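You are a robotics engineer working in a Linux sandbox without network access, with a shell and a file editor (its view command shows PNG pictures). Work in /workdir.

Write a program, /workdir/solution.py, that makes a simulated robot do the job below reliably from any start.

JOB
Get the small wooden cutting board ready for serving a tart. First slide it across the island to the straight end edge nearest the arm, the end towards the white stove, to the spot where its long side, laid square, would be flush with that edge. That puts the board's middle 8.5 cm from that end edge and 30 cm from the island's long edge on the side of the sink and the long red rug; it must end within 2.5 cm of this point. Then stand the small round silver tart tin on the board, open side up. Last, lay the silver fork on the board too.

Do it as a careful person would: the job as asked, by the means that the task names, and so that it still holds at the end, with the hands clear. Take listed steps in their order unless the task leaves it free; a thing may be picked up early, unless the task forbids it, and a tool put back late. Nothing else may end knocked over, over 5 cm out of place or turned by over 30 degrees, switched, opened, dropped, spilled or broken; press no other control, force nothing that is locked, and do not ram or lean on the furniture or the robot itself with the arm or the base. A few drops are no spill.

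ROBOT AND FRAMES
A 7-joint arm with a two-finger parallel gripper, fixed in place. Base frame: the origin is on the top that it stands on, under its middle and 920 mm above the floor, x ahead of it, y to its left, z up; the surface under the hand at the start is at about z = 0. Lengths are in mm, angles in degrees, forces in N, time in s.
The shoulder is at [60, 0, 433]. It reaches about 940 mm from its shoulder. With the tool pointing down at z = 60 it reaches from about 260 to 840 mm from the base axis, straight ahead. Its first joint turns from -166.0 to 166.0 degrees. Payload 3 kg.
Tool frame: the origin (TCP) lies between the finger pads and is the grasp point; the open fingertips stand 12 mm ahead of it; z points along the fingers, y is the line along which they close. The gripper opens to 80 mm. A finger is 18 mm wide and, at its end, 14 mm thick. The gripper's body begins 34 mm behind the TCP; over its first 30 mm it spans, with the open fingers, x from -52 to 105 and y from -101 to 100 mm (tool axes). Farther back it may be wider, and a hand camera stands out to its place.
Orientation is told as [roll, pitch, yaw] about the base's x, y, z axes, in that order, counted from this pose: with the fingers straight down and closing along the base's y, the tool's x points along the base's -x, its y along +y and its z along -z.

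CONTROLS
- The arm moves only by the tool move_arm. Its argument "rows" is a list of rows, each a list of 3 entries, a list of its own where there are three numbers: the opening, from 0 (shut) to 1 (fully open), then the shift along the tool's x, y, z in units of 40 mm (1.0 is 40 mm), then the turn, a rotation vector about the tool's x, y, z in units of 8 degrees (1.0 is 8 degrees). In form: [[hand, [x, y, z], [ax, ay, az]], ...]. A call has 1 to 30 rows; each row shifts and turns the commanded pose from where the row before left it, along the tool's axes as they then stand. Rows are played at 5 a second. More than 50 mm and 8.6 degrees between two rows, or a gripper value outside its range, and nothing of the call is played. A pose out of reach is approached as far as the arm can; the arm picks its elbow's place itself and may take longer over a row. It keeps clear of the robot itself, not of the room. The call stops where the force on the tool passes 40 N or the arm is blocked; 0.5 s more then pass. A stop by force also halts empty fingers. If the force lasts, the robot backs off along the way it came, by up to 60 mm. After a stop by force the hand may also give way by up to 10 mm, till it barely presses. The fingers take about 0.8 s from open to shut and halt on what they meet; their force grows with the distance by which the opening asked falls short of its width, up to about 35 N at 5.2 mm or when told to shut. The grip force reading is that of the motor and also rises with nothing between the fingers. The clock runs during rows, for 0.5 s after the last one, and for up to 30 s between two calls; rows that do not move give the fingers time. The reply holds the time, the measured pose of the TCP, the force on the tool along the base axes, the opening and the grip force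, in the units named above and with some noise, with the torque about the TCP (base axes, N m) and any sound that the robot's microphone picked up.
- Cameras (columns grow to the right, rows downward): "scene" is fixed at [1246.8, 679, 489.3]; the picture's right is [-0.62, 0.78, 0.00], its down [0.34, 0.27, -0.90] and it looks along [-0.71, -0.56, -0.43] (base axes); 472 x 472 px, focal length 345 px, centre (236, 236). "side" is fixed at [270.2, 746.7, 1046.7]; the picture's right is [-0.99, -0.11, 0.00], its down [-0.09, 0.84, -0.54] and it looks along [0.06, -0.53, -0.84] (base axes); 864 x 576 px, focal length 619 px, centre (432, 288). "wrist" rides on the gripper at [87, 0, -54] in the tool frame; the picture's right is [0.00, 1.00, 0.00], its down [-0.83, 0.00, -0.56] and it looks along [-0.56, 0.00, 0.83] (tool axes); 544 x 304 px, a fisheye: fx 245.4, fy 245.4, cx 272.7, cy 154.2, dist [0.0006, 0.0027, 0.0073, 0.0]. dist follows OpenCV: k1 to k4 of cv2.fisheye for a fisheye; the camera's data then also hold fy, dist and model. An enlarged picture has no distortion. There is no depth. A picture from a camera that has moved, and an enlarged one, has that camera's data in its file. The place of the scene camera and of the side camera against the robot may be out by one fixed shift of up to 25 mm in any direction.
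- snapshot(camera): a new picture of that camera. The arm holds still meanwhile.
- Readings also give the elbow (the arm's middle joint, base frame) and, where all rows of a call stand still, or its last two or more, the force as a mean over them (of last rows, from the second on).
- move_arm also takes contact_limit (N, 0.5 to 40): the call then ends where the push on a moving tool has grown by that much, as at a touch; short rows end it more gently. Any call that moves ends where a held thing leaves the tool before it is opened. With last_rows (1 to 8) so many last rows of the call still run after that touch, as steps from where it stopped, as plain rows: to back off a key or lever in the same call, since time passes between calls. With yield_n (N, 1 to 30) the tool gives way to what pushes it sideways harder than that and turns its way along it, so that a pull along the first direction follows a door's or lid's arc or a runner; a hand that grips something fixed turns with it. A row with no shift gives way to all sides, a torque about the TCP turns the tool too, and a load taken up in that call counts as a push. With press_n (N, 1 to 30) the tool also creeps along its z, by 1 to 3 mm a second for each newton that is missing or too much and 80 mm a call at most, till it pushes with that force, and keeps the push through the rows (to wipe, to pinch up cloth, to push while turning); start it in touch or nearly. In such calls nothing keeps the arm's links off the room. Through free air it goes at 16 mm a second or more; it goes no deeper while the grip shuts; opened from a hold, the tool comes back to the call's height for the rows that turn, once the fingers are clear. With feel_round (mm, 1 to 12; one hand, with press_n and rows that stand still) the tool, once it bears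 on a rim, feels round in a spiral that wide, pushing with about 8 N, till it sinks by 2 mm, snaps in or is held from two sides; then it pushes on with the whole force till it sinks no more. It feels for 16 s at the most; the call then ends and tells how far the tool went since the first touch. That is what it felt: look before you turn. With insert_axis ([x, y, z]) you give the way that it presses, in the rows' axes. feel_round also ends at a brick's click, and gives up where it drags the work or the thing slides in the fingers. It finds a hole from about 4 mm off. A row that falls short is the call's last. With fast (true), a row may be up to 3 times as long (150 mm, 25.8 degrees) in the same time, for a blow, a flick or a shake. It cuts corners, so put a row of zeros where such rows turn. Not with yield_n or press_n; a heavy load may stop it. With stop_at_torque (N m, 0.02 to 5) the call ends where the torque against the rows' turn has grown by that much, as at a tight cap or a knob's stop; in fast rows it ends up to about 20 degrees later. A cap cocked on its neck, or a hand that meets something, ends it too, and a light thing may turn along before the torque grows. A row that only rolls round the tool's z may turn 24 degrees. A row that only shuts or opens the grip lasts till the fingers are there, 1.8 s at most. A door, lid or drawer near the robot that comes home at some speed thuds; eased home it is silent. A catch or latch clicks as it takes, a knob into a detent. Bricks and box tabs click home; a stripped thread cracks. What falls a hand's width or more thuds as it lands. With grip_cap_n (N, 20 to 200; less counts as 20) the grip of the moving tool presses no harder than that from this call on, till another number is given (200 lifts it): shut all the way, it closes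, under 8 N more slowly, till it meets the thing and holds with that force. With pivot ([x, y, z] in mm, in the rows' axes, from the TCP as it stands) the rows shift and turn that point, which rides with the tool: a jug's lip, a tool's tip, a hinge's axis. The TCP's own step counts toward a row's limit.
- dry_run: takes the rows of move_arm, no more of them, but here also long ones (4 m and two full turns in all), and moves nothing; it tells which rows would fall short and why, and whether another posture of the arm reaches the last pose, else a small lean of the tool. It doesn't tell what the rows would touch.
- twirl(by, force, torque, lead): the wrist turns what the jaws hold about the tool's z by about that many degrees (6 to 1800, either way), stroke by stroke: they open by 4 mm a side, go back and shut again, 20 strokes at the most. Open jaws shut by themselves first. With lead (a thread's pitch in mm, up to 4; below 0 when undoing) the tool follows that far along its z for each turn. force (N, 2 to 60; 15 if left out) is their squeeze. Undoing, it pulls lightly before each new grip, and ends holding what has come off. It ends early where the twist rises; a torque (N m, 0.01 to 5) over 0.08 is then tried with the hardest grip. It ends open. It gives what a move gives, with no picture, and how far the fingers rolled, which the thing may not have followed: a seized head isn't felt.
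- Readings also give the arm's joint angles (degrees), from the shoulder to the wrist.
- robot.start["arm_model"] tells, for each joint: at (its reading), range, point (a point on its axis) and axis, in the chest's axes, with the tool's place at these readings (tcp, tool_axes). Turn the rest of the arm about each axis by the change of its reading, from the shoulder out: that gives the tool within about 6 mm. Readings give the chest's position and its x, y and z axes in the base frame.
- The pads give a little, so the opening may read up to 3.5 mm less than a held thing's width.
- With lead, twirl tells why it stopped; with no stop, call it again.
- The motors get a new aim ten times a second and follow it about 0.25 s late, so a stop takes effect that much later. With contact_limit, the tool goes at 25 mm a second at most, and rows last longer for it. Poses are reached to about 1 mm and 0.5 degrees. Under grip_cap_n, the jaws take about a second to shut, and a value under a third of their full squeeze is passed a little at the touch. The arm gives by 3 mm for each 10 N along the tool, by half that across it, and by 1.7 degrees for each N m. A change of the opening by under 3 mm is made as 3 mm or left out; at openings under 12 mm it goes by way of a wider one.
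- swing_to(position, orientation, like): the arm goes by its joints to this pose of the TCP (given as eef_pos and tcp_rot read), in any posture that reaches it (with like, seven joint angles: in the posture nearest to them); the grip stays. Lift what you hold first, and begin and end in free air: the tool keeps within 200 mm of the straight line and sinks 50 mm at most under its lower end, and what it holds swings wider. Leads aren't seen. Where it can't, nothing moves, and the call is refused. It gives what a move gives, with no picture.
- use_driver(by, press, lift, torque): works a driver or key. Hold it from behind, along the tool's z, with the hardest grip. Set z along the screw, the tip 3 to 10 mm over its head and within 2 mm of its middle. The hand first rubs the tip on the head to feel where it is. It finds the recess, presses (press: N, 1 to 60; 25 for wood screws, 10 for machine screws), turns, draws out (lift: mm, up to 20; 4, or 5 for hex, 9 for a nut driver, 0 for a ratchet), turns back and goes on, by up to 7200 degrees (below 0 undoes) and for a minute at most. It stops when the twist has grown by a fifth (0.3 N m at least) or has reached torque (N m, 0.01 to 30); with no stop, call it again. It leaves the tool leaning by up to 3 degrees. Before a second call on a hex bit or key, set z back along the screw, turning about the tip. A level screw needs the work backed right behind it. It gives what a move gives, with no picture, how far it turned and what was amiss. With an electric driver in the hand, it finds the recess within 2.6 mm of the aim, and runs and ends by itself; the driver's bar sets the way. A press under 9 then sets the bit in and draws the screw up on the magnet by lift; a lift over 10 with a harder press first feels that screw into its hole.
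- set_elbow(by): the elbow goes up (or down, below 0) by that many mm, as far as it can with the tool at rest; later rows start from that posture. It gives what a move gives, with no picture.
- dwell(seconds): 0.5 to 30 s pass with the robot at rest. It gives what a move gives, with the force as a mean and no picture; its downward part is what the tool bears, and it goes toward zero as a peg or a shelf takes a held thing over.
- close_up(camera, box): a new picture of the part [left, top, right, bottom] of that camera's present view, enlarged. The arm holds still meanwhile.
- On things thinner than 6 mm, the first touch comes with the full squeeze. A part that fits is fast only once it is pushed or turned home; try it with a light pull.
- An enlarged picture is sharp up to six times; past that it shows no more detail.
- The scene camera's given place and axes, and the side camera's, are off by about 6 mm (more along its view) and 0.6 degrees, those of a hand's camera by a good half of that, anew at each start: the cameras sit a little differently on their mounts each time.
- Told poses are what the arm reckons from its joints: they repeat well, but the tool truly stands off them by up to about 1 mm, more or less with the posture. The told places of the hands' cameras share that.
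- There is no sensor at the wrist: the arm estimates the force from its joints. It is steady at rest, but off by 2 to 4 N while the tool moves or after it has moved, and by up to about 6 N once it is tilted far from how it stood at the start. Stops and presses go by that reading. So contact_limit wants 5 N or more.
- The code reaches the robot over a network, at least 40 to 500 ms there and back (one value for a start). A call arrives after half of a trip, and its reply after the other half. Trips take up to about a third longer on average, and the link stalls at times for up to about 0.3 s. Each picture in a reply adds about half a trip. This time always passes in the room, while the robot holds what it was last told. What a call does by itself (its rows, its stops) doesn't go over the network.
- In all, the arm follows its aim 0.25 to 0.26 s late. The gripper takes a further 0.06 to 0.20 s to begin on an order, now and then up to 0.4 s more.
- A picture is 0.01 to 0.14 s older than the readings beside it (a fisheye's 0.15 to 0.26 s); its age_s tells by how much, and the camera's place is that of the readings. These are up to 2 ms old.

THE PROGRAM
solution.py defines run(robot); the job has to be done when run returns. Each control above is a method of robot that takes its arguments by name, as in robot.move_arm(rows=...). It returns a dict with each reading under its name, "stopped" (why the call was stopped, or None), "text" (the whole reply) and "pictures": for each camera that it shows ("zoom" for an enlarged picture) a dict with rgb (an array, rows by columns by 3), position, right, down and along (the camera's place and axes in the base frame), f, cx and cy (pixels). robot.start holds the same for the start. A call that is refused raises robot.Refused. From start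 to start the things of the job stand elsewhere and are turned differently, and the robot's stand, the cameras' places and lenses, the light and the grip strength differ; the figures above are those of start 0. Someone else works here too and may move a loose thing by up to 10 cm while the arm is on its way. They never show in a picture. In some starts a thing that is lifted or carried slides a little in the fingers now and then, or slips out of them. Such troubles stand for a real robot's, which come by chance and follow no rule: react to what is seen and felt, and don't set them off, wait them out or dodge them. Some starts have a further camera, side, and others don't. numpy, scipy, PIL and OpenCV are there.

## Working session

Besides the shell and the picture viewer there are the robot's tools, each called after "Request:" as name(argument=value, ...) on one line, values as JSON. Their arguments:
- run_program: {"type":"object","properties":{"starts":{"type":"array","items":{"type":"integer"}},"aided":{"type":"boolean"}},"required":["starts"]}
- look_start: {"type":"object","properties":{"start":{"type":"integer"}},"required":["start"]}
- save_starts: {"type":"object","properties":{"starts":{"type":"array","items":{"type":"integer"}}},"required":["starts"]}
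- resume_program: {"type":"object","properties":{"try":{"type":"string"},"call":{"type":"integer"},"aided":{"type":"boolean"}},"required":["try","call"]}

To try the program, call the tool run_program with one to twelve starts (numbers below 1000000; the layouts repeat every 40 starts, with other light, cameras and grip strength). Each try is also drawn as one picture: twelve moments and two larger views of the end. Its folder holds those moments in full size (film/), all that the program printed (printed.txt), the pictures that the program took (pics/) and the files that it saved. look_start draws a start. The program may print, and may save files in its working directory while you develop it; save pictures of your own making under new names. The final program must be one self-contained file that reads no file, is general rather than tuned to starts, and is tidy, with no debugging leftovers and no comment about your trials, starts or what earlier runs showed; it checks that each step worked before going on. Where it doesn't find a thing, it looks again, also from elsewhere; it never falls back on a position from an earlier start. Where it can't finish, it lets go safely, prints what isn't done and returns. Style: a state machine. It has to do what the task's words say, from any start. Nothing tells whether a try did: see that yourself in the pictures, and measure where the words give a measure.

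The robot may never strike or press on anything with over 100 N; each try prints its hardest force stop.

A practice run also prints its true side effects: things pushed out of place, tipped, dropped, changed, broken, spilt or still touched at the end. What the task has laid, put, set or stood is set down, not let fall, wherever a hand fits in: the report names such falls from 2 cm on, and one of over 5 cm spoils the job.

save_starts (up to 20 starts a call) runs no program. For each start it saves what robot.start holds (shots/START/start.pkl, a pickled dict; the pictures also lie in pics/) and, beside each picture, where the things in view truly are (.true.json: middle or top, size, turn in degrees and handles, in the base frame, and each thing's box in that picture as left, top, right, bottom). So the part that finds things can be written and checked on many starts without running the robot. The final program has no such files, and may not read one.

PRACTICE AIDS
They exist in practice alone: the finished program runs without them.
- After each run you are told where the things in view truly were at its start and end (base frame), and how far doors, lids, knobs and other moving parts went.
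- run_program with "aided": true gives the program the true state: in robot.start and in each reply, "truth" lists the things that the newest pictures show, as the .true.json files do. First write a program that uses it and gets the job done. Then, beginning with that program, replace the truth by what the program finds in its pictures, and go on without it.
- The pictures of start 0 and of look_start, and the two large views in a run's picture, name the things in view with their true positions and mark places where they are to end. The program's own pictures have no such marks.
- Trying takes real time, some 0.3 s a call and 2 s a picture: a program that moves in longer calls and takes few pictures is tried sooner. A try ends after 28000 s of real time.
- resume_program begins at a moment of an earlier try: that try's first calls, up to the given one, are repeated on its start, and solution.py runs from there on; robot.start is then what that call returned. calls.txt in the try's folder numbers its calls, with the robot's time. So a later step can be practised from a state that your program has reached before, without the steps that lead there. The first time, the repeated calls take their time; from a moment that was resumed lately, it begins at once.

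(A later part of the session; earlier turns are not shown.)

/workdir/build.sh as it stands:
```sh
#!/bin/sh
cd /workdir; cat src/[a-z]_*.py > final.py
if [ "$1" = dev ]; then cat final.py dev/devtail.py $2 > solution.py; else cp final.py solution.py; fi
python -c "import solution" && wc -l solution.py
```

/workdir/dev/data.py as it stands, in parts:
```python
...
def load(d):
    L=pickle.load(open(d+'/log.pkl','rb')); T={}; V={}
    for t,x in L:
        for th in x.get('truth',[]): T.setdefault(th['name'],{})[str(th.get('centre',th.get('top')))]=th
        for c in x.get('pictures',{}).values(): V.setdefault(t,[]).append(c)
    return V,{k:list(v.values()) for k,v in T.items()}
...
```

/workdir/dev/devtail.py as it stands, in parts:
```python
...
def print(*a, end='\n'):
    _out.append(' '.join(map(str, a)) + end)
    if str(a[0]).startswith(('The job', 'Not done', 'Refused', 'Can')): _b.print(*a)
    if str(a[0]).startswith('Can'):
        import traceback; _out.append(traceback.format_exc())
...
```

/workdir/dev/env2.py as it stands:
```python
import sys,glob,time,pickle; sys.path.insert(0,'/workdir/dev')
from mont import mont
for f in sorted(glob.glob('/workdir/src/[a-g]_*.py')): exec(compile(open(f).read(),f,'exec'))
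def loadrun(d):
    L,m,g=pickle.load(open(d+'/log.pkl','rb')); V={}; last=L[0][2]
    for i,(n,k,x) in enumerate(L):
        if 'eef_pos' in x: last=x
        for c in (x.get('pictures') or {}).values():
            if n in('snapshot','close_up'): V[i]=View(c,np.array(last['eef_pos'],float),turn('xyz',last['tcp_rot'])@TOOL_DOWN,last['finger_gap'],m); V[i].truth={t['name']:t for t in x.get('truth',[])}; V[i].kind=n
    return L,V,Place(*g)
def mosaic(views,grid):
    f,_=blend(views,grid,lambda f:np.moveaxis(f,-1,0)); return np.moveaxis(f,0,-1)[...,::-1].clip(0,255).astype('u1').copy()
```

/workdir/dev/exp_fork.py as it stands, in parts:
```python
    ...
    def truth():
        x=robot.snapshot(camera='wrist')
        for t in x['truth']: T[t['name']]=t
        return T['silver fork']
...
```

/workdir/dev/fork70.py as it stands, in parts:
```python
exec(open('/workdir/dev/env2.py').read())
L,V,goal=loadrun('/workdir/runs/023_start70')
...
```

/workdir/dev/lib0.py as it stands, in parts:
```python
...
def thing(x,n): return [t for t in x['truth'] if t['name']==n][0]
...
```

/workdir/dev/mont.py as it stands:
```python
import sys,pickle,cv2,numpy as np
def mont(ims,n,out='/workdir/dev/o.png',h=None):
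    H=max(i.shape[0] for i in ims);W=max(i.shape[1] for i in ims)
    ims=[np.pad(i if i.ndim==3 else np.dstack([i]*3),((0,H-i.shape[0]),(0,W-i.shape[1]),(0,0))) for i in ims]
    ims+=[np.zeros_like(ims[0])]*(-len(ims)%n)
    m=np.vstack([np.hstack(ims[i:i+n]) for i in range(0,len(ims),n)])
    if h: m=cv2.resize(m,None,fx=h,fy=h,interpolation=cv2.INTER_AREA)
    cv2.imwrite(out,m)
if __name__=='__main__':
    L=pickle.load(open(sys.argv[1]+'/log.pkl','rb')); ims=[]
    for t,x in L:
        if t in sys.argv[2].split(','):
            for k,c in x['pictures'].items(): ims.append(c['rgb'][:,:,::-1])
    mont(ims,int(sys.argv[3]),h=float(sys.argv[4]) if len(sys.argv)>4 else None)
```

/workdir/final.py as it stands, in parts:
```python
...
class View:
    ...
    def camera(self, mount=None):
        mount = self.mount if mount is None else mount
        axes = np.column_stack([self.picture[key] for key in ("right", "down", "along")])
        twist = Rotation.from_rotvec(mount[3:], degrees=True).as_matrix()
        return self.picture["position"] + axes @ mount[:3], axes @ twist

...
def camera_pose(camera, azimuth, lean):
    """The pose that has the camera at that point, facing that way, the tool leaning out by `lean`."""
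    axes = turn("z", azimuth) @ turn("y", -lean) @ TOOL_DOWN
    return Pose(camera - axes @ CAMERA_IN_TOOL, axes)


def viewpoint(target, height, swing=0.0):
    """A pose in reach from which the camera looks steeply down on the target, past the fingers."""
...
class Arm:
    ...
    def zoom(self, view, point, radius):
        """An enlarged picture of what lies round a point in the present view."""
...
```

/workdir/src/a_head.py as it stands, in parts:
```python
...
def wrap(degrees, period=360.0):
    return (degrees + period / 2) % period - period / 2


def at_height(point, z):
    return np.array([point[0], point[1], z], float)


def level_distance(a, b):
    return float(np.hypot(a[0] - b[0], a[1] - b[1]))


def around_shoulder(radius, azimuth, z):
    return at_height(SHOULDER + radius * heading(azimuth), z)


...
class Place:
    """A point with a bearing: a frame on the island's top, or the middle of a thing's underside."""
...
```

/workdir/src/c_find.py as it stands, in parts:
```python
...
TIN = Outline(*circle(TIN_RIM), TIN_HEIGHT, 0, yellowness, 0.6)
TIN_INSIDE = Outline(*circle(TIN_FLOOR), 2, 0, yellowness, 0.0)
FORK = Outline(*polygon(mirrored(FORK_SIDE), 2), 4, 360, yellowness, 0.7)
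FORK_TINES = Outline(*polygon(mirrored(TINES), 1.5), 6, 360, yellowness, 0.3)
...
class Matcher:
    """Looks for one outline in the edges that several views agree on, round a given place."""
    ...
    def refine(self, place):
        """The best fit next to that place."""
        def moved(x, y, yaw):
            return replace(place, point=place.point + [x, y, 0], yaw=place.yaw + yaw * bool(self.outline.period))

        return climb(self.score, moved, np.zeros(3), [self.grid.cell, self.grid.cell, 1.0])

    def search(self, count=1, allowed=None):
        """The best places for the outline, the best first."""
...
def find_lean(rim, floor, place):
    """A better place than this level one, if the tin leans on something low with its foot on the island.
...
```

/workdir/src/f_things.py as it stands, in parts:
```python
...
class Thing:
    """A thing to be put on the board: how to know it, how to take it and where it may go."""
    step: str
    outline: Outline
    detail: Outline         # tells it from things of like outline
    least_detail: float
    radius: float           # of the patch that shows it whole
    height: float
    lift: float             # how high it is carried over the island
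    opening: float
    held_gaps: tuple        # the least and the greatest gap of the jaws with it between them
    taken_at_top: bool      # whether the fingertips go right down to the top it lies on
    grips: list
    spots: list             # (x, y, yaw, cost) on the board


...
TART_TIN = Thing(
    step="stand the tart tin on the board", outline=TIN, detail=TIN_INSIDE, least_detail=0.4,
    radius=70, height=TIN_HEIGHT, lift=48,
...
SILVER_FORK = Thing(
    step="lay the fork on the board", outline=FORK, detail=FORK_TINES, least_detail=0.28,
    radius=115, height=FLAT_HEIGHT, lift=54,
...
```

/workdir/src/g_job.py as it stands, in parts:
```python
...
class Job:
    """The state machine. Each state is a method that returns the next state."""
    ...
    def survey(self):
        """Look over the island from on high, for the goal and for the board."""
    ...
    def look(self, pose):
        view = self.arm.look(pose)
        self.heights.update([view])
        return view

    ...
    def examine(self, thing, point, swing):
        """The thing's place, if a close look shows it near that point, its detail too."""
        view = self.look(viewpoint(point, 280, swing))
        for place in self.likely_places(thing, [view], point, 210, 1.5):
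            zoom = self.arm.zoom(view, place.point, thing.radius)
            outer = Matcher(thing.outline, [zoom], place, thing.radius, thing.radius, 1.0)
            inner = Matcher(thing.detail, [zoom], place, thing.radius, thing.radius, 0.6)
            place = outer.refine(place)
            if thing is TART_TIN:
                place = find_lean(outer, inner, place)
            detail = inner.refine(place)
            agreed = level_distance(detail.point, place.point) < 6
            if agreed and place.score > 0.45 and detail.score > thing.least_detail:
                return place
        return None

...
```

View /workdir/dev/f70.png

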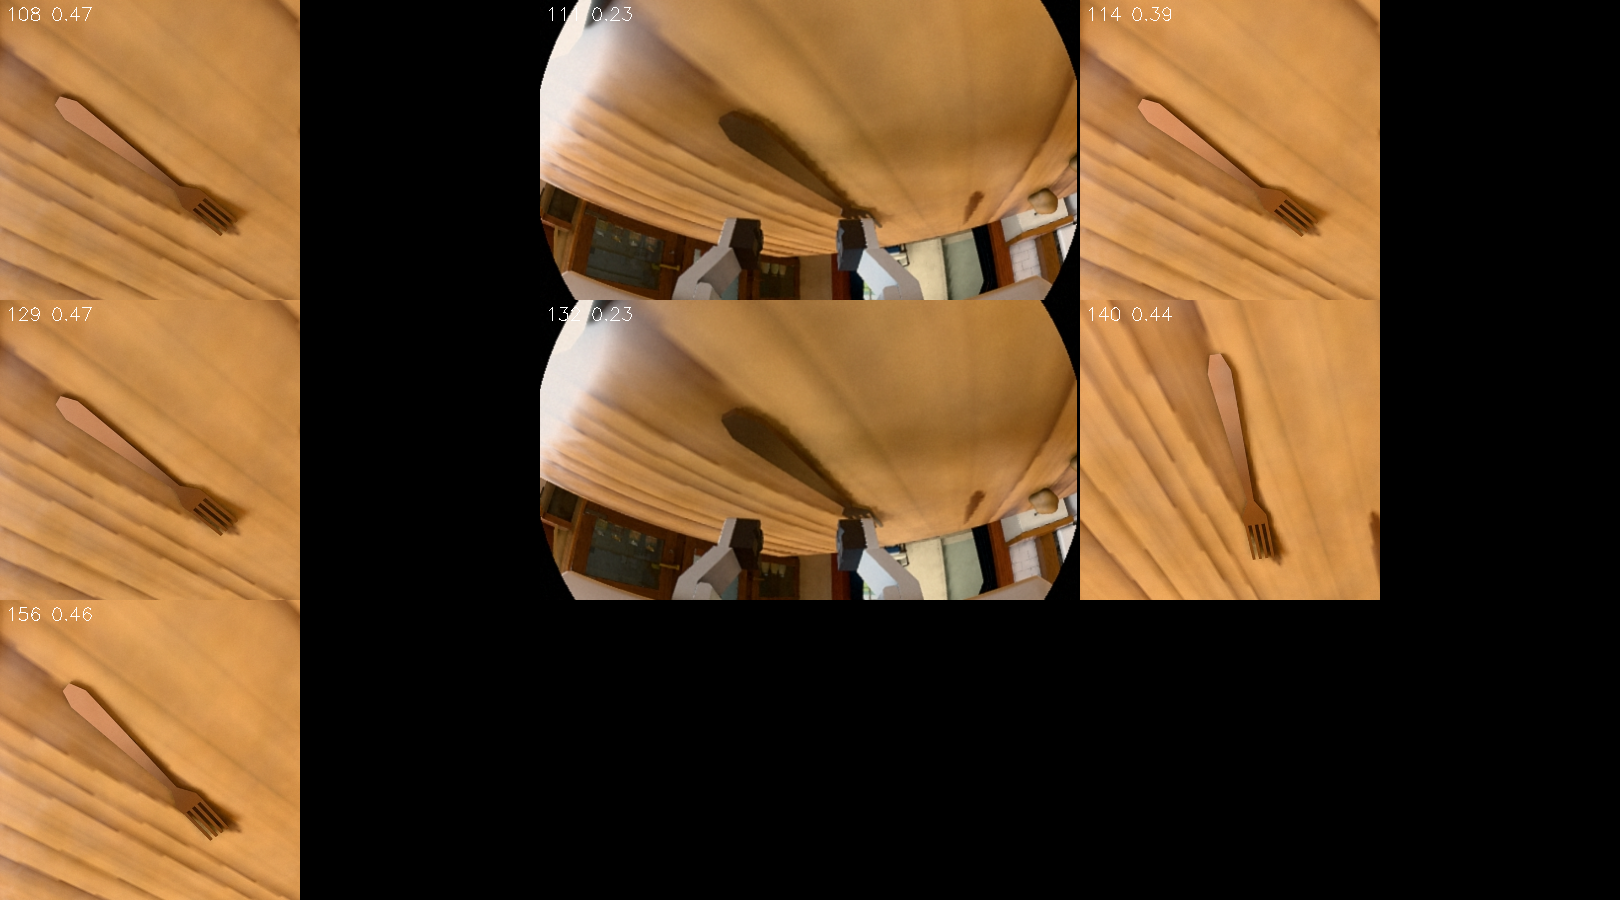

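```bash
cd /workdir && cat > dev/lookalike.py <<'E'

# ---- dev: zoom on the fork and its look-alikes, and log how the fork's and the tin's outlines fit there
def _go(job):
    job.survey(); arm = job.arm
    for az in (70, 40, 10): arm.look(camera_pose(around_shoulder(590, job.goal.yaw + az, 420), job.goal.yaw + az, -10))
    for name in ('silver fork', 'silver soup spoon', 'wooden spoon', 'dish cloth', 'tart tin'):
        t = job.robot.truth.get(name)
        if not t: continue
        point = at_height(t['centre'], 0)
        for swing in (0, 35)[:1 + name.startswith('silver')]:
            view = job.look(viewpoint(point, 280, swing))
            arm.zoom(view, point, 115)
Job.run = _go
E
./build.sh dev dev/lookalike.py
```

```text
1273 solution.py
```

Request:
run_program(starts=[150,190,230,111,113,119,75,118], aided=true)

```text
start 150: the program ran to its end; ended at 74 s after 47 calls; force stops 0; side effects: none; picture: runs/024_start150/film.png
truly, at the start (base frame, mm): bread board middle [182.0, 390.0, 11.0], turned -45.0 degrees; island end top [389.0, 92.0, 0.0], turned -45.0 degrees; tart tin middle [835.0, -36.0, 12.0], turned 117.0 degrees; silver fork middle [887.0, -135.0, 5.0], turned 42.0 degrees; dish cloth middle [469.0, 170.0, 1.0], its own corners [[304.0, 161.0, 1.0], [472.0, 8.0, 1.0], [627.0, 177.0, 1.0], [459.0, 330.0, 1.0]], 100% lying open; top island drawer middle [160.0, 406.0, -174.0], slid to 0.0 (shut 0.0, open 390.0)
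truly, at the end (base frame, mm): bread board middle [182.0, 390.0, 11.0], turned -45.0 degrees; island end top [389.0, 92.0, 0.0], turned -45.0 degrees; tart tin middle [835.0, -36.0, 12.0], turned 117.0 degrees; silver fork middle [887.0, -135.0, 5.0], turned 42.0 degrees; walnut middle [789.0, 65.0, 13.0], turned -52.0 degrees; walnut middle [867.0, 115.0, 13.0], turned -46.0 degrees; wooden spoon middle [672.0, 64.0, 4.0], turned 40.0 degrees; silver soup spoon middle [707.0, -212.0, 4.0], turned -40.0 degrees; walnut middle [591.0, -119.0, 13.0], turned -58.0 degrees; cake plate middle [539.0, -313.0, 17.0], turned -45.0 degrees
truly, parts that move: top island drawer slides from 0 (shut) to 390 (open) mm: 0 at the start, 0 to 0 on the way, 0 at the end; soap dispenser pump slides from 0 (shut) to 13 (open) mm: -0 at the start, -0 to -0 on the way, -0 at the end

start 190: the program ran to its end; ended at 77 s after 47 calls; force stops 0; side effects: none; picture: runs/024_start190/film.png
truly, at the start (base frame, mm): bread board middle [182.0, 390.0, 11.0], turned -45.0 degrees; island end top [389.0, 92.0, 0.0], turned -45.0 degrees; tart tin middle [835.0, -36.0, 12.0], turned 117.0 degrees; silver fork middle [887.0, -135.0, 5.0], turned 42.0 degrees; walnut middle [591.0, -119.0, 13.0], turned -58.0 degrees; wooden spoon middle [672.0, 64.0, 4.0], turned 40.0 degrees; dish cloth middle [469.0, 170.0, 1.0], its own corners [[304.0, 161.0, 1.0], [472.0, 8.0, 1.0], [627.0, 177.0, 1.0], [459.0, 330.0, 1.0]], 100% lying open; walnut middle [789.0, 65.0, 13.0], turned -52.0 degrees; silver soup spoon middle [707.0, -212.0, 4.0], turned -40.0 degrees; cake plate middle [539.0, -313.0, 17.0], turned -45.0 degrees; cake plate middle [539.0, -312.0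, 10.0], turned -45.0 degrees; walnut middle [867.0, 115.0, 13.0], turned -46.0 degrees; knob middle [184.0, -240.0, 275.0], turned -45.0 degrees; kitchen roll middle [184.0, -240.0, 125.0], turned -45.0 degrees
truly, at the end (base frame, mm): bread board middle [182.0, 390.0, 11.0], turned -45.0 degrees; island end top [389.0, 92.0, 0.0], turned -45.0 degrees; tart tin middle [835.0, -36.0, 12.0], turned 117.0 degrees; silver fork middle [887.0, -135.0, 5.0], turned 42.0 degrees; walnut middle [789.0, 65.0, 13.0], turned -52.0 degrees; walnut middle [867.0, 115.0, 13.0], turned -46.0 degrees; wooden spoon middle [672.0, 64.0, 4.0], turned 40.0 degrees; silver soup spoon middle [707.0, -212.0, 4.0], turned -40.0 degrees; walnut middle [591.0, -119.0, 13.0], turned -58.0 degrees; cake plate middle [539.0, -313.0, 17.0], turned -45.0 degrees
truly, parts that move: soap dispenser pump slides from 0 (shut) to 13 (open) mm: -0 at the start, -0 to -0 on the way, -0 at the end

start 230: the program ran to its end; ended at 71 s after 46 calls; force stops 0; side effects: none; picture: runs/024_start230/film.png
truly, at the start (base frame, mm): bread board middle [182.0, 390.0, 11.0], turned -45.0 degrees; island end top [389.0, 92.0, 0.0], turned -45.0 degrees; tart tin middle [835.0, -36.0, 12.0], turned 117.0 degrees; silver fork middle [887.0, -135.0, 5.0], turned 42.0 degrees; dish cloth middle [469.0, 170.0, 1.0], its own corners [[304.0, 161.0, 1.0], [472.0, 8.0, 1.0], [627.0, 177.0, 1.0], [459.0, 330.0, 1.0]], 100% lying open; top island drawer middle [160.0, 406.0, -174.0], slid to 0.0 (shut 0.0, open 390.0); wooden spoon middle [672.0, 64.0, 4.0], turned 40.0 degrees
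truly, at the end (base frame, mm): bread board middle [182.0, 390.0, 11.0], turned -45.0 degrees; island end top [389.0, 92.0, 0.0], turned -45.0 degrees; tart tin middle [835.0, -36.0, 12.0], turned 117.0 degrees; silver fork middle [887.0, -135.0, 5.0], turned 42.0 degrees; walnut middle [789.0, 65.0, 13.0], turned -52.0 degrees; walnut middle [867.0, 115.0, 13.0], turned -46.0 degrees; wooden spoon middle [672.0, 64.0, 4.0], turned 40.0 degrees; silver soup spoon middle [707.0, -212.0, 4.0], turned -40.0 degrees; walnut middle [591.0, -119.0, 13.0], turned -58.0 degrees; cake plate middle [539.0, -313.0, 17.0], turned -45.0 degrees
truly, parts that move: top island drawer slides from 0 (shut) to 390 (open) mm: 0 at the start, 0 to 0 on the way, 0 at the end; soap dispenser pump slides from 0 (shut) to 13 (open) mm: -0 at the start, -0 to -0 on the way, -0 at the end

start 111: the program ran to its end; ended at 98 s after 47 calls; force stops 0; side effects: none; picture: runs/024_start111/film.png
truly, at the start (base frame, mm): bread board middle [49.0, 380.0, 11.0], turned -45.0 degrees; island end top [354.0, 127.0, 0.0], turned -45.0 degrees; tart tin middle [730.0, -12.0, 12.0], turned -153.0 degrees; silver fork middle [899.0, -71.0, 5.0], turned 33.0 degrees; dish cloth middle [434.0, 205.0, 1.0], its own corners [[268.0, 196.0, 1.0], [436.0, 43.0, 1.0], [592.0, 212.0, 1.0], [424.0, 365.0, 1.0]], 100% lying open; wooden spoon middle [636.0, 99.0, 4.0], turned 40.0 degrees; walnut middle [754.0, 101.0, 13.0], turned -52.0 degrees; walnut middle [831.0, 150.0, 13.0], turned -46.0 degrees; walnut middle [556.0, -84.0, 13.0], turned -58.0 degrees
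truly, at the end (base frame, mm): bread board middle [49.0, 380.0, 11.0], turned -45.0 degrees; island end top [354.0, 127.0, 0.0], turned -45.0 degrees; tart tin middle [730.0, -12.0, 12.0], turned -153.0 degrees; silver fork middle [899.0, -71.0, 5.0], turned 33.0 degrees; walnut middle [754.0, 101.0, 13.0], turned -52.0 degrees; wooden spoon middle [636.0, 99.0, 4.0], turned 40.0 degrees; walnut middle [556.0, -84.0, 13.0], turned -58.0 degrees; walnut middle [831.0, 150.0, 13.0], turned -46.0 degrees; silver soup spoon middle [672.0, -177.0, 4.0], turned -40.0 degrees; cake plate middle [504.0, -278.0, 17.0], turned -45.0 degrees; cake plate middle [504.0, -277.0, 10.0], turned -45.0 degrees; dish cloth middle [434.0, 205.0, 1.0], its own corners [[268.0, 196.0, 1.0], [436.0, 43.0, 1.0], [592.0, 212.0, 1.0], [424.0, 365.0, 1.0]], 100% lying open
truly, parts that move: soap dispenser pump slides from 0 (shut) to 13 (open) mm: -0 at the start, -0 to -0 on the way, -0 at the end

start 113: the program ran to its end; ended at 87 s after 46 calls; force stops 0; side effects: none; picture: runs/024_start113/film.png
truly, at the start (base frame, mm): bread board middle [235.0, 489.0, 11.0], turned -45.0 degrees; island end top [354.0, 127.0, 0.0], turned -45.0 degrees; tart tin middle [809.0, -92.0, 12.0], turned -70.0 degrees; silver fork middle [890.0, 25.0, 5.0], turned -53.0 degrees; dish cloth middle [434.0, 205.0, 1.0], its own corners [[268.0, 196.0, 1.0], [436.0, 43.0, 1.0], [592.0, 212.0, 1.0], [424.0, 365.0, 1.0]], 100% lying open
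truly, at the end (base frame, mm): bread board middle [235.0, 489.0, 11.0], turned -45.0 degrees; island end top [354.0, 127.0, 0.0], turned -45.0 degrees; tart tin middle [809.0, -92.0, 12.0], turned -70.0 degrees; silver fork middle [890.0, 25.0, 5.0], turned -53.0 degrees; silver soup spoon middle [672.0, -177.0, 4.0], turned -40.0 degrees; walnut middle [754.0, 101.0, 13.0], turned -52.0 degrees; walnut middle [831.0, 150.0, 13.0], turned -46.0 degrees; walnut middle [556.0, -84.0, 13.0], turned -58.0 degrees; wooden spoon middle [636.0, 99.0, 4.0], turned 40.0 degrees; cake plate middle [504.0, -278.0, 17.0], turned -45.0 degrees; cake plate middle [504.0, -277.0, 10.0], turned -45.0 degrees
truly, parts that move: soap dispenser pump slides from 0 (shut) to 13 (open) mm: -0 at the start, -0 to -0 on the way, -0 at the end

start 119: the program ran to its end; ended at 82 s after 44 calls; force stops 0; side effects: none; picture: runs/024_start119/film.png
truly, at the start (base frame, mm): bread board middle [157.0, 496.0, 11.0], turned -45.0 degrees; island end top [354.0, 127.0, 0.0], turned -45.0 degrees; tart tin middle [716.0, -5.0, 12.0], turned -22.0 degrees; silver fork middle [831.0, -135.0, 5.0], turned -132.0 degrees; wooden spoon middle [636.0, 99.0, 4.0], turned 40.0 degrees; dish cloth middle [434.0, 206.0, 1.0], its own corners [[268.0, 196.0, 1.0], [436.0, 44.0, 1.0], [591.0, 212.0, 1.0], [423.0, 365.0, 1.0]], 100% lying open; walnut middle [556.0, -84.0, 13.0], turned -58.0 degrees; walnut middle [754.0, 101.0, 13.0], turned -52.0 degrees; walnut middle [831.0, 151.0, 13.0], turned -46.0 degrees; silver soup spoon middle [672.0, -177.0, 4.0], turned -40.0 degrees
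truly, at the end (base frame, mm): bread board middle [157.0, 496.0, 11.0], turned -45.0 degrees; island end top [354.0, 127.0, 0.0], turned -45.0 degrees; tart tin middle [716.0, -5.0, 12.0], turned -22.0 degrees; silver fork middle [831.0, -135.0, 5.0], turned -132.0 degrees; walnut middle [754.0, 101.0, 13.0], turned -52.0 degrees; wooden spoon middle [636.0, 99.0, 4.0], turned 40.0 degrees; walnut middle [556.0, -84.0, 13.0], turned -58.0 degrees; walnut middle [831.0, 151.0, 13.0], turned -46.0 degrees; silver soup spoon middle [672.0, -177.0, 4.0], turned -40.0 degrees; cake plate middle [504.0, -277.0, 17.0], turned -45.0 degrees; cake plate middle [504.0, -277.0, 10.0], turned -45.0 degrees; dish cloth middle [434.0, 206.0, 1.0], its own corners [[268.0, 196.0, 1.0], [436.0, 44.0, 1.0], [591.0, 212.0, 1.0], [423.0, 365.0, 1.0]], 100% lying open
truly, parts that move: soap dispenser pump slides from 0 (shut) to 13 (open) mm: -0 at the start, -0 to -0 on the way, -0 at the end

start 75: the program ran to its end; ended at 80 s after 48 calls; force stops 0; side effects: none; picture: runs/024_start75/film.png
truly, at the start (base frame, mm): bread board middle [363.0, 308.0, 11.0], turned -90.0 degrees; island end top [190.0, -210.0, 0.0], turned -90.0 degrees; tart tin middle [573.0, -684.0, 12.0], turned -137.0 degrees; silver fork middle [260.0, -640.0, 5.0], turned -94.0 degrees; dish cloth middle [302.0, -212.0, 1.0], its own corners [[178.0, -101.0, 1.0], [189.0, -328.0, 1.0], [418.0, -318.0, 1.0], [407.0, -92.0, 1.0]], 100% lying open
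truly, at the end (base frame, mm): bread board middle [363.0, 308.0, 11.0], turned -90.0 degrees; island end top [190.0, -210.0, 0.0], turned -90.0 degrees; tart tin middle [573.0, -684.0, 12.0], turned -137.0 degrees; silver fork middle [260.0, -640.0, 5.0], turned -94.0 degrees; walnut middle [544.0, -532.0, 13.0], turned -91.0 degrees; walnut middle [454.0, -512.0, 13.0], turned -97.0 degrees; wooden spoon middle [370.0, -430.0, 4.0], turned -5.0 degrees; silver soup spoon middle [200.0, -650.0, 4.0], turned -85.0 degrees; walnut middle [184.0, -502.0, 13.0], turned -103.0 degrees

start 118: the program ran to its end; ended at 72 s after 49 calls; force stops 0; side effects: none; picture: runs/024_start118/film.png
truly, at the start (base frame, mm): bread board middle [317.0, 157.0, 11.0], turned -90.0 degrees; island end top [290.0, -110.0, 0.0], turned -90.0 degrees; tart tin middle [652.0, -579.0, 12.0], turned 6.0 degrees; silver fork middle [360.0, -540.0, 5.0], turned -94.0 degrees; dish cloth middle [402.0, -112.0, 1.0], its own corners [[278.0, -1.0, 1.0], [289.0, -228.0, 1.0], [518.0, -218.0, 1.0], [507.0, 8.0, 1.0]], 100% lying open; wooden spoon middle [470.0, -330.0, 4.0], turned -5.0 degrees; walnut middle [554.0, -412.0, 13.0], turned -97.0 degrees; walnut middle [644.0, -432.0, 13.0], turned -91.0 degrees; walnut middle [284.0, -402.0, 13.0], turned -103.0 degrees
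truly, at the end (base frame, mm): bread board middle [317.0, 157.0, 11.0], turned -90.0 degrees; island end top [290.0, -110.0, 0.0], turned -90.0 degrees; tart tin middle [652.0, -579.0, 12.0], turned 6.0 degrees; silver fork middle [360.0, -540.0, 5.0], turned -94.0 degrees; walnut middle [644.0, -432.0, 13.0], turned -91.0 degrees; walnut middle [554.0, -412.0, 13.0], turned -97.0 degrees; wooden spoon middle [470.0, -330.0, 4.0], turned -5.0 degrees; silver soup spoon middle [300.0, -550.0, 4.0], turned -85.0 degrees; walnut middle [284.0, -402.0, 13.0], turned -103.0 degrees
```

```bash
cd /workdir && nproc && cat > dev/scores.py <<'E'
exec(open('/workdir/dev/env2.py').read())
from multiprocessing import Pool
cv2.setNumThreads(1)
def one(d):
    try: L,V,goal=loadrun(d)
    except Exception: return []
    out=[]; ks=sorted(V)
    for a,k in zip(ks,ks[1:]):
        v=V[k]
        if v.kind!='close_up' or V[a].kind!='snapshot': continue
        pos,ax=v.camera(); h,w=v.picture['rgb'].shape[:2]
        r=ax@[(w/2-v.picture['cx'])/v.picture['f'],(h/2-v.picture['cy'])/v.picture['f'],1]; c=pos-r*(pos[2]-8)/r[2]
        T={**V[a].truth,**v.truth}
        if not T: continue
        near=min(T.values(),key=lambda t:level_distance(t.get('centre',[9e9,9e9]),c) if t['name'] not in('bread board','island end') else 9e9)
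        if near['name']=='tart tin' and '024_' not in d: continue
        lev=22.*(near['name']=='silver fork' and near['centre'][2]>24)
        f=T.get('silver fork')
        cands=Matcher(FORK,[V[a]],Place(at_height(c,lev),goal.yaw),150,150,1.5).search(3,lambda p:np.hypot(p[...,0]-c[0],p[...,1]-c[1])<45)
        if near['name']=='silver fork': cands.append(replace(cands[0],yaw=cands[0].yaw+180))
        for p in cands:
            o=Matcher(FORK,[v],p,115,115,1.0).refine(p); i=Matcher(FORK_TINES,[v],p,115,115,0.6).refine(o)
            true=bool(f) and level_distance(o.point,f['centre'])<14 and abs(wrap(o.yaw-f['yaw']))<10
            out.append((d[14:],k,near['name'],true,p.score,o.score,i.score,level_distance(o.point,i.point)))
    return out
if __name__=='__main__':
    ds=sorted(glob.glob('/workdir/runs/01[3-9]_*')+glob.glob('/workdir/runs/02[34]_*'))
    with Pool() as P: R=sum(P.map(one,ds,1),[])
    pickle.dump(R,open('/workdir/dev/scores.pkl','wb'))
E
timeout 570 python dev/scores.py; python - <<'E'
import pickle,numpy as np
R=pickle.load(open('/workdir/dev/scores.pkl','rb'))
T=[r for r in R if r[3]]; F=[r for r in R if not r[3]]
print(len(T),len(F))
fmt=lambda r:'%s %d %s  first %.2f outer %.2f tines %.2f d %.1f'%(r[0],r[1],r[2],*r[4:])
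print('true, weakest sum'); [print('  ',fmt(r)) for r in sorted(T,key=lambda r:r[5]+r[6])[:10]]
print('true, weakest tines'); [print('  ',fmt(r)) for r in sorted(T,key=lambda r:r[6])[:5]]
print('true, largest d'); [print('  ',fmt(r)) for r in sorted(T,key=lambda r:-r[7])[:8]]
print('false, best sum'); [print('  ',fmt(r)) for r in sorted(F,key=lambda r:-r[5]-r[6])[:10]]
print('false, best tines'); [print('  ',fmt(r)) for r in sorted(F,key=lambda r:-r[6])[:10]]
E
```

```text
2
148 567
true, weakest sum
   023_start70 93 silver fork  first 0.55 outer 0.39 tines 0.48 d 5.4
   023_start70 114 silver fork  first 0.55 outer 0.39 tines 0.48 d 5.7
   023_start70 156 silver fork  first 0.57 outer 0.45 tines 0.42 d 5.2
   023_start70 129 silver fork  first 0.63 outer 0.47 tines 0.43 d 6.0
   023_start70 108 silver fork  first 0.63 outer 0.47 tines 0.43 d 5.8
   023_start70 140 silver fork  first 0.50 outer 0.44 tines 0.47 d 3.7
   023_start70 195 silver fork  first 0.70 outer 0.61 tines 0.30 d 2.8
   024_start230 28 silver fork  first 0.65 outer 0.59 tines 0.37 d 2.8
   013_start1 116 silver fork  first 0.69 outer 0.62 tines 0.37 d 1.8
   024_start230 31 silver fork  first 0.67 outer 0.66 tines 0.36 d 2.1
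true, weakest tines
   023_start70 195 silver fork  first 0.70 outer 0.61 tines 0.30 d 2.8
   017_start46 147 silver fork  first 0.70 outer 0.71 tines 0.32 d 5.8
   017_start46 153 silver fork  first 0.73 outer 0.71 tines 0.35 d 4.2
   024_start150 32 silver fork  first 0.71 outer 0.69 tines 0.36 d 2.6
   024_start230 31 silver fork  first 0.67 outer 0.66 tines 0.36 d 2.1
true, largest d
   017_start49 168 silver fork  first 0.71 outer 0.73 tines 0.52 d 7.5
   017_start46 128 silver fork  first 0.51 outer 0.59 tines 0.61 d 6.1
   023_start70 129 silver fork  first 0.63 outer 0.47 tines 0.43 d 6.0
   023_start70 108 silver fork  first 0.63 outer 0.47 tines 0.43 d 5.8
   017_start46 147 silver fork  first 0.70 outer 0.71 tines 0.32 d 5.8
   023_start70 114 silver fork  first 0.55 outer 0.39 tines 0.48 d 5.7
   023_start70 174 silver fork  first 0.66 outer 0.59 tines 0.49 d 5.6
   023_start70 93 silver fork  first 0.55 outer 0.39 tines 0.48 d 5.4
false, best sum
   024_start119 32 silver soup spoon  first 0.61 outer 0.62 tines 0.11 d 15.1
   024_start113 46 tart tin  first 0.13 outer 0.22 tines 0.50 d 18.8
   024_start75 39 silver soup spoon  first 0.62 outer 0.61 tines 0.06 d 3.0
   024_start113 34 silver soup spoon  first 0.61 outer 0.59 tines 0.08 d 5.9
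   024_start150 35 silver soup spoon  first 0.60 outer 0.54 tines 0.12 d 16.5
   024_start230 34 silver soup spoon  first 0.57 outer 0.52 tines 0.13 d 19.1
   024_start113 37 silver soup spoon  first 0.59 outer 0.56 tines 0.09 d 3.5
   024_start75 33 silver fork  first 0.61 outer 0.59 tines 0.06 d 6.3
   024_start119 35 silver soup spoon  first 0.60 outer 0.62 tines 0.03 d 4.2
   024_start230 43 dish cloth  first 0.54 outer 0.51 tines 0.13 d 6.3
false, best tines
   024_start113 46 tart tin  first 0.13 outer 0.22 tines 0.50 d 18.8
   017_start59 174 silver fork  first 0.30 outer 0.40 tines 0.24 d 4.3
   018_start40 191 silver fork  first 0.13 outer 0.21 tines 0.20 d 14.6
   017_start59 174 silver fork  first 0.27 outer 0.39 tines 0.19 d 0.3
   023_start70 140 silver fork  first 0.50 outer 0.32 tines 0.16 d 4.1
   017_start46 128 silver fork  first 0.51 outer 0.38 tines 0.16 d 3.6
   023_start76 74 silver fork  first 0.72 outer 0.36 tines 0.16 d 1.9
   019_start84 84 silver fork  first 0.28 outer 0.22 tines 0.15 d 3.4
   017_start49 121 silver fork  first 0.72 outer 0.39 tines 0.15 d 4.9
   014_start17 76 silver fork  first 0.77 outer 0.42 tines 0.15 d 3.0
```

```bash
cd /workdir && python - <<'E'
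def sub(f,a,b):
    t=open(f).read(); assert t.count(a)==1,(f,a,t.count(a)); open(f,'w').write(t.replace(a,b))
sub('src/f_things.py',"    least_detail: float\n","    least_scores: tuple     # of the outline and of the detail, in a close look\n")
sub('src/f_things.py',"least_detail=0.4,","least_scores=(0.45, 0.4),")
sub('src/f_things.py',"least_detail=0.28,","least_scores=(0.3, 0.25),")
sub('src/g_job.py',"""            agreed = level_distance(detail.point, place.point) < 6
            if agreed and place.score > 0.45 and detail.score > thing.least_detail:
""","""            agreed = level_distance(detail.point, place.point) < 9
            if agreed and np.greater((place.score, detail.score), thing.least_scores).all():
""")
E
./build.sh dev; cat > dev/flip.py <<'E'
exec(open('/workdir/dev/env2.py').read())
L,V,goal=loadrun('/workdir/runs/017_start56')
for k,v in V.items():
    T=v.truth.get('tart tin')
    if v.kind!='close_up' or not T or T['tilt']<90: continue
    for lev in (0,22):
        p=Place(at_height(T['centre'],lev),goal.yaw)
        o=Matcher(TIN,[v],p,70,70,1.0); i=Matcher(TIN_INSIDE,[v],p,70,70,0.6)
        r=find_lean(o,i,o.search(1)[0]); d=i.refine(r); print(k,T['centre'],lev,'%.2f %.2f d %.1f'%(r.score,d.score,level_distance(r.point,d.point)),np.round(r.lean))
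E
python dev/flip.py
```

```text
1260 solution.py
105 [547.0, -137.0, 12.0] 0 0.59 -0.04 d 5.7 [0. 0.]
105 [547.0, -137.0, 12.0] 22 0.33 0.17 d 2.4 [0. 0.]
118 [547.0, -137.0, 12.0] 0 0.52 0.33 d 20.6 [0. 0.]
118 [547.0, -137.0, 12.0] 22 0.31 0.11 d 3.9 [0. 0.]
131 [547.0, -137.0, 12.0] 0 0.51 -0.07 d 0.4 [0. 0.]
131 [547.0, -137.0, 12.0] 22 0.33 0.21 d 3.3 [0. 0.]
147 [547.0, -137.0, 12.0] 0 0.69 0.18 d 4.6 [0. 0.]
147 [547.0, -137.0, 12.0] 22 0.38 0.18 d 1.7 [0. 0.]
```

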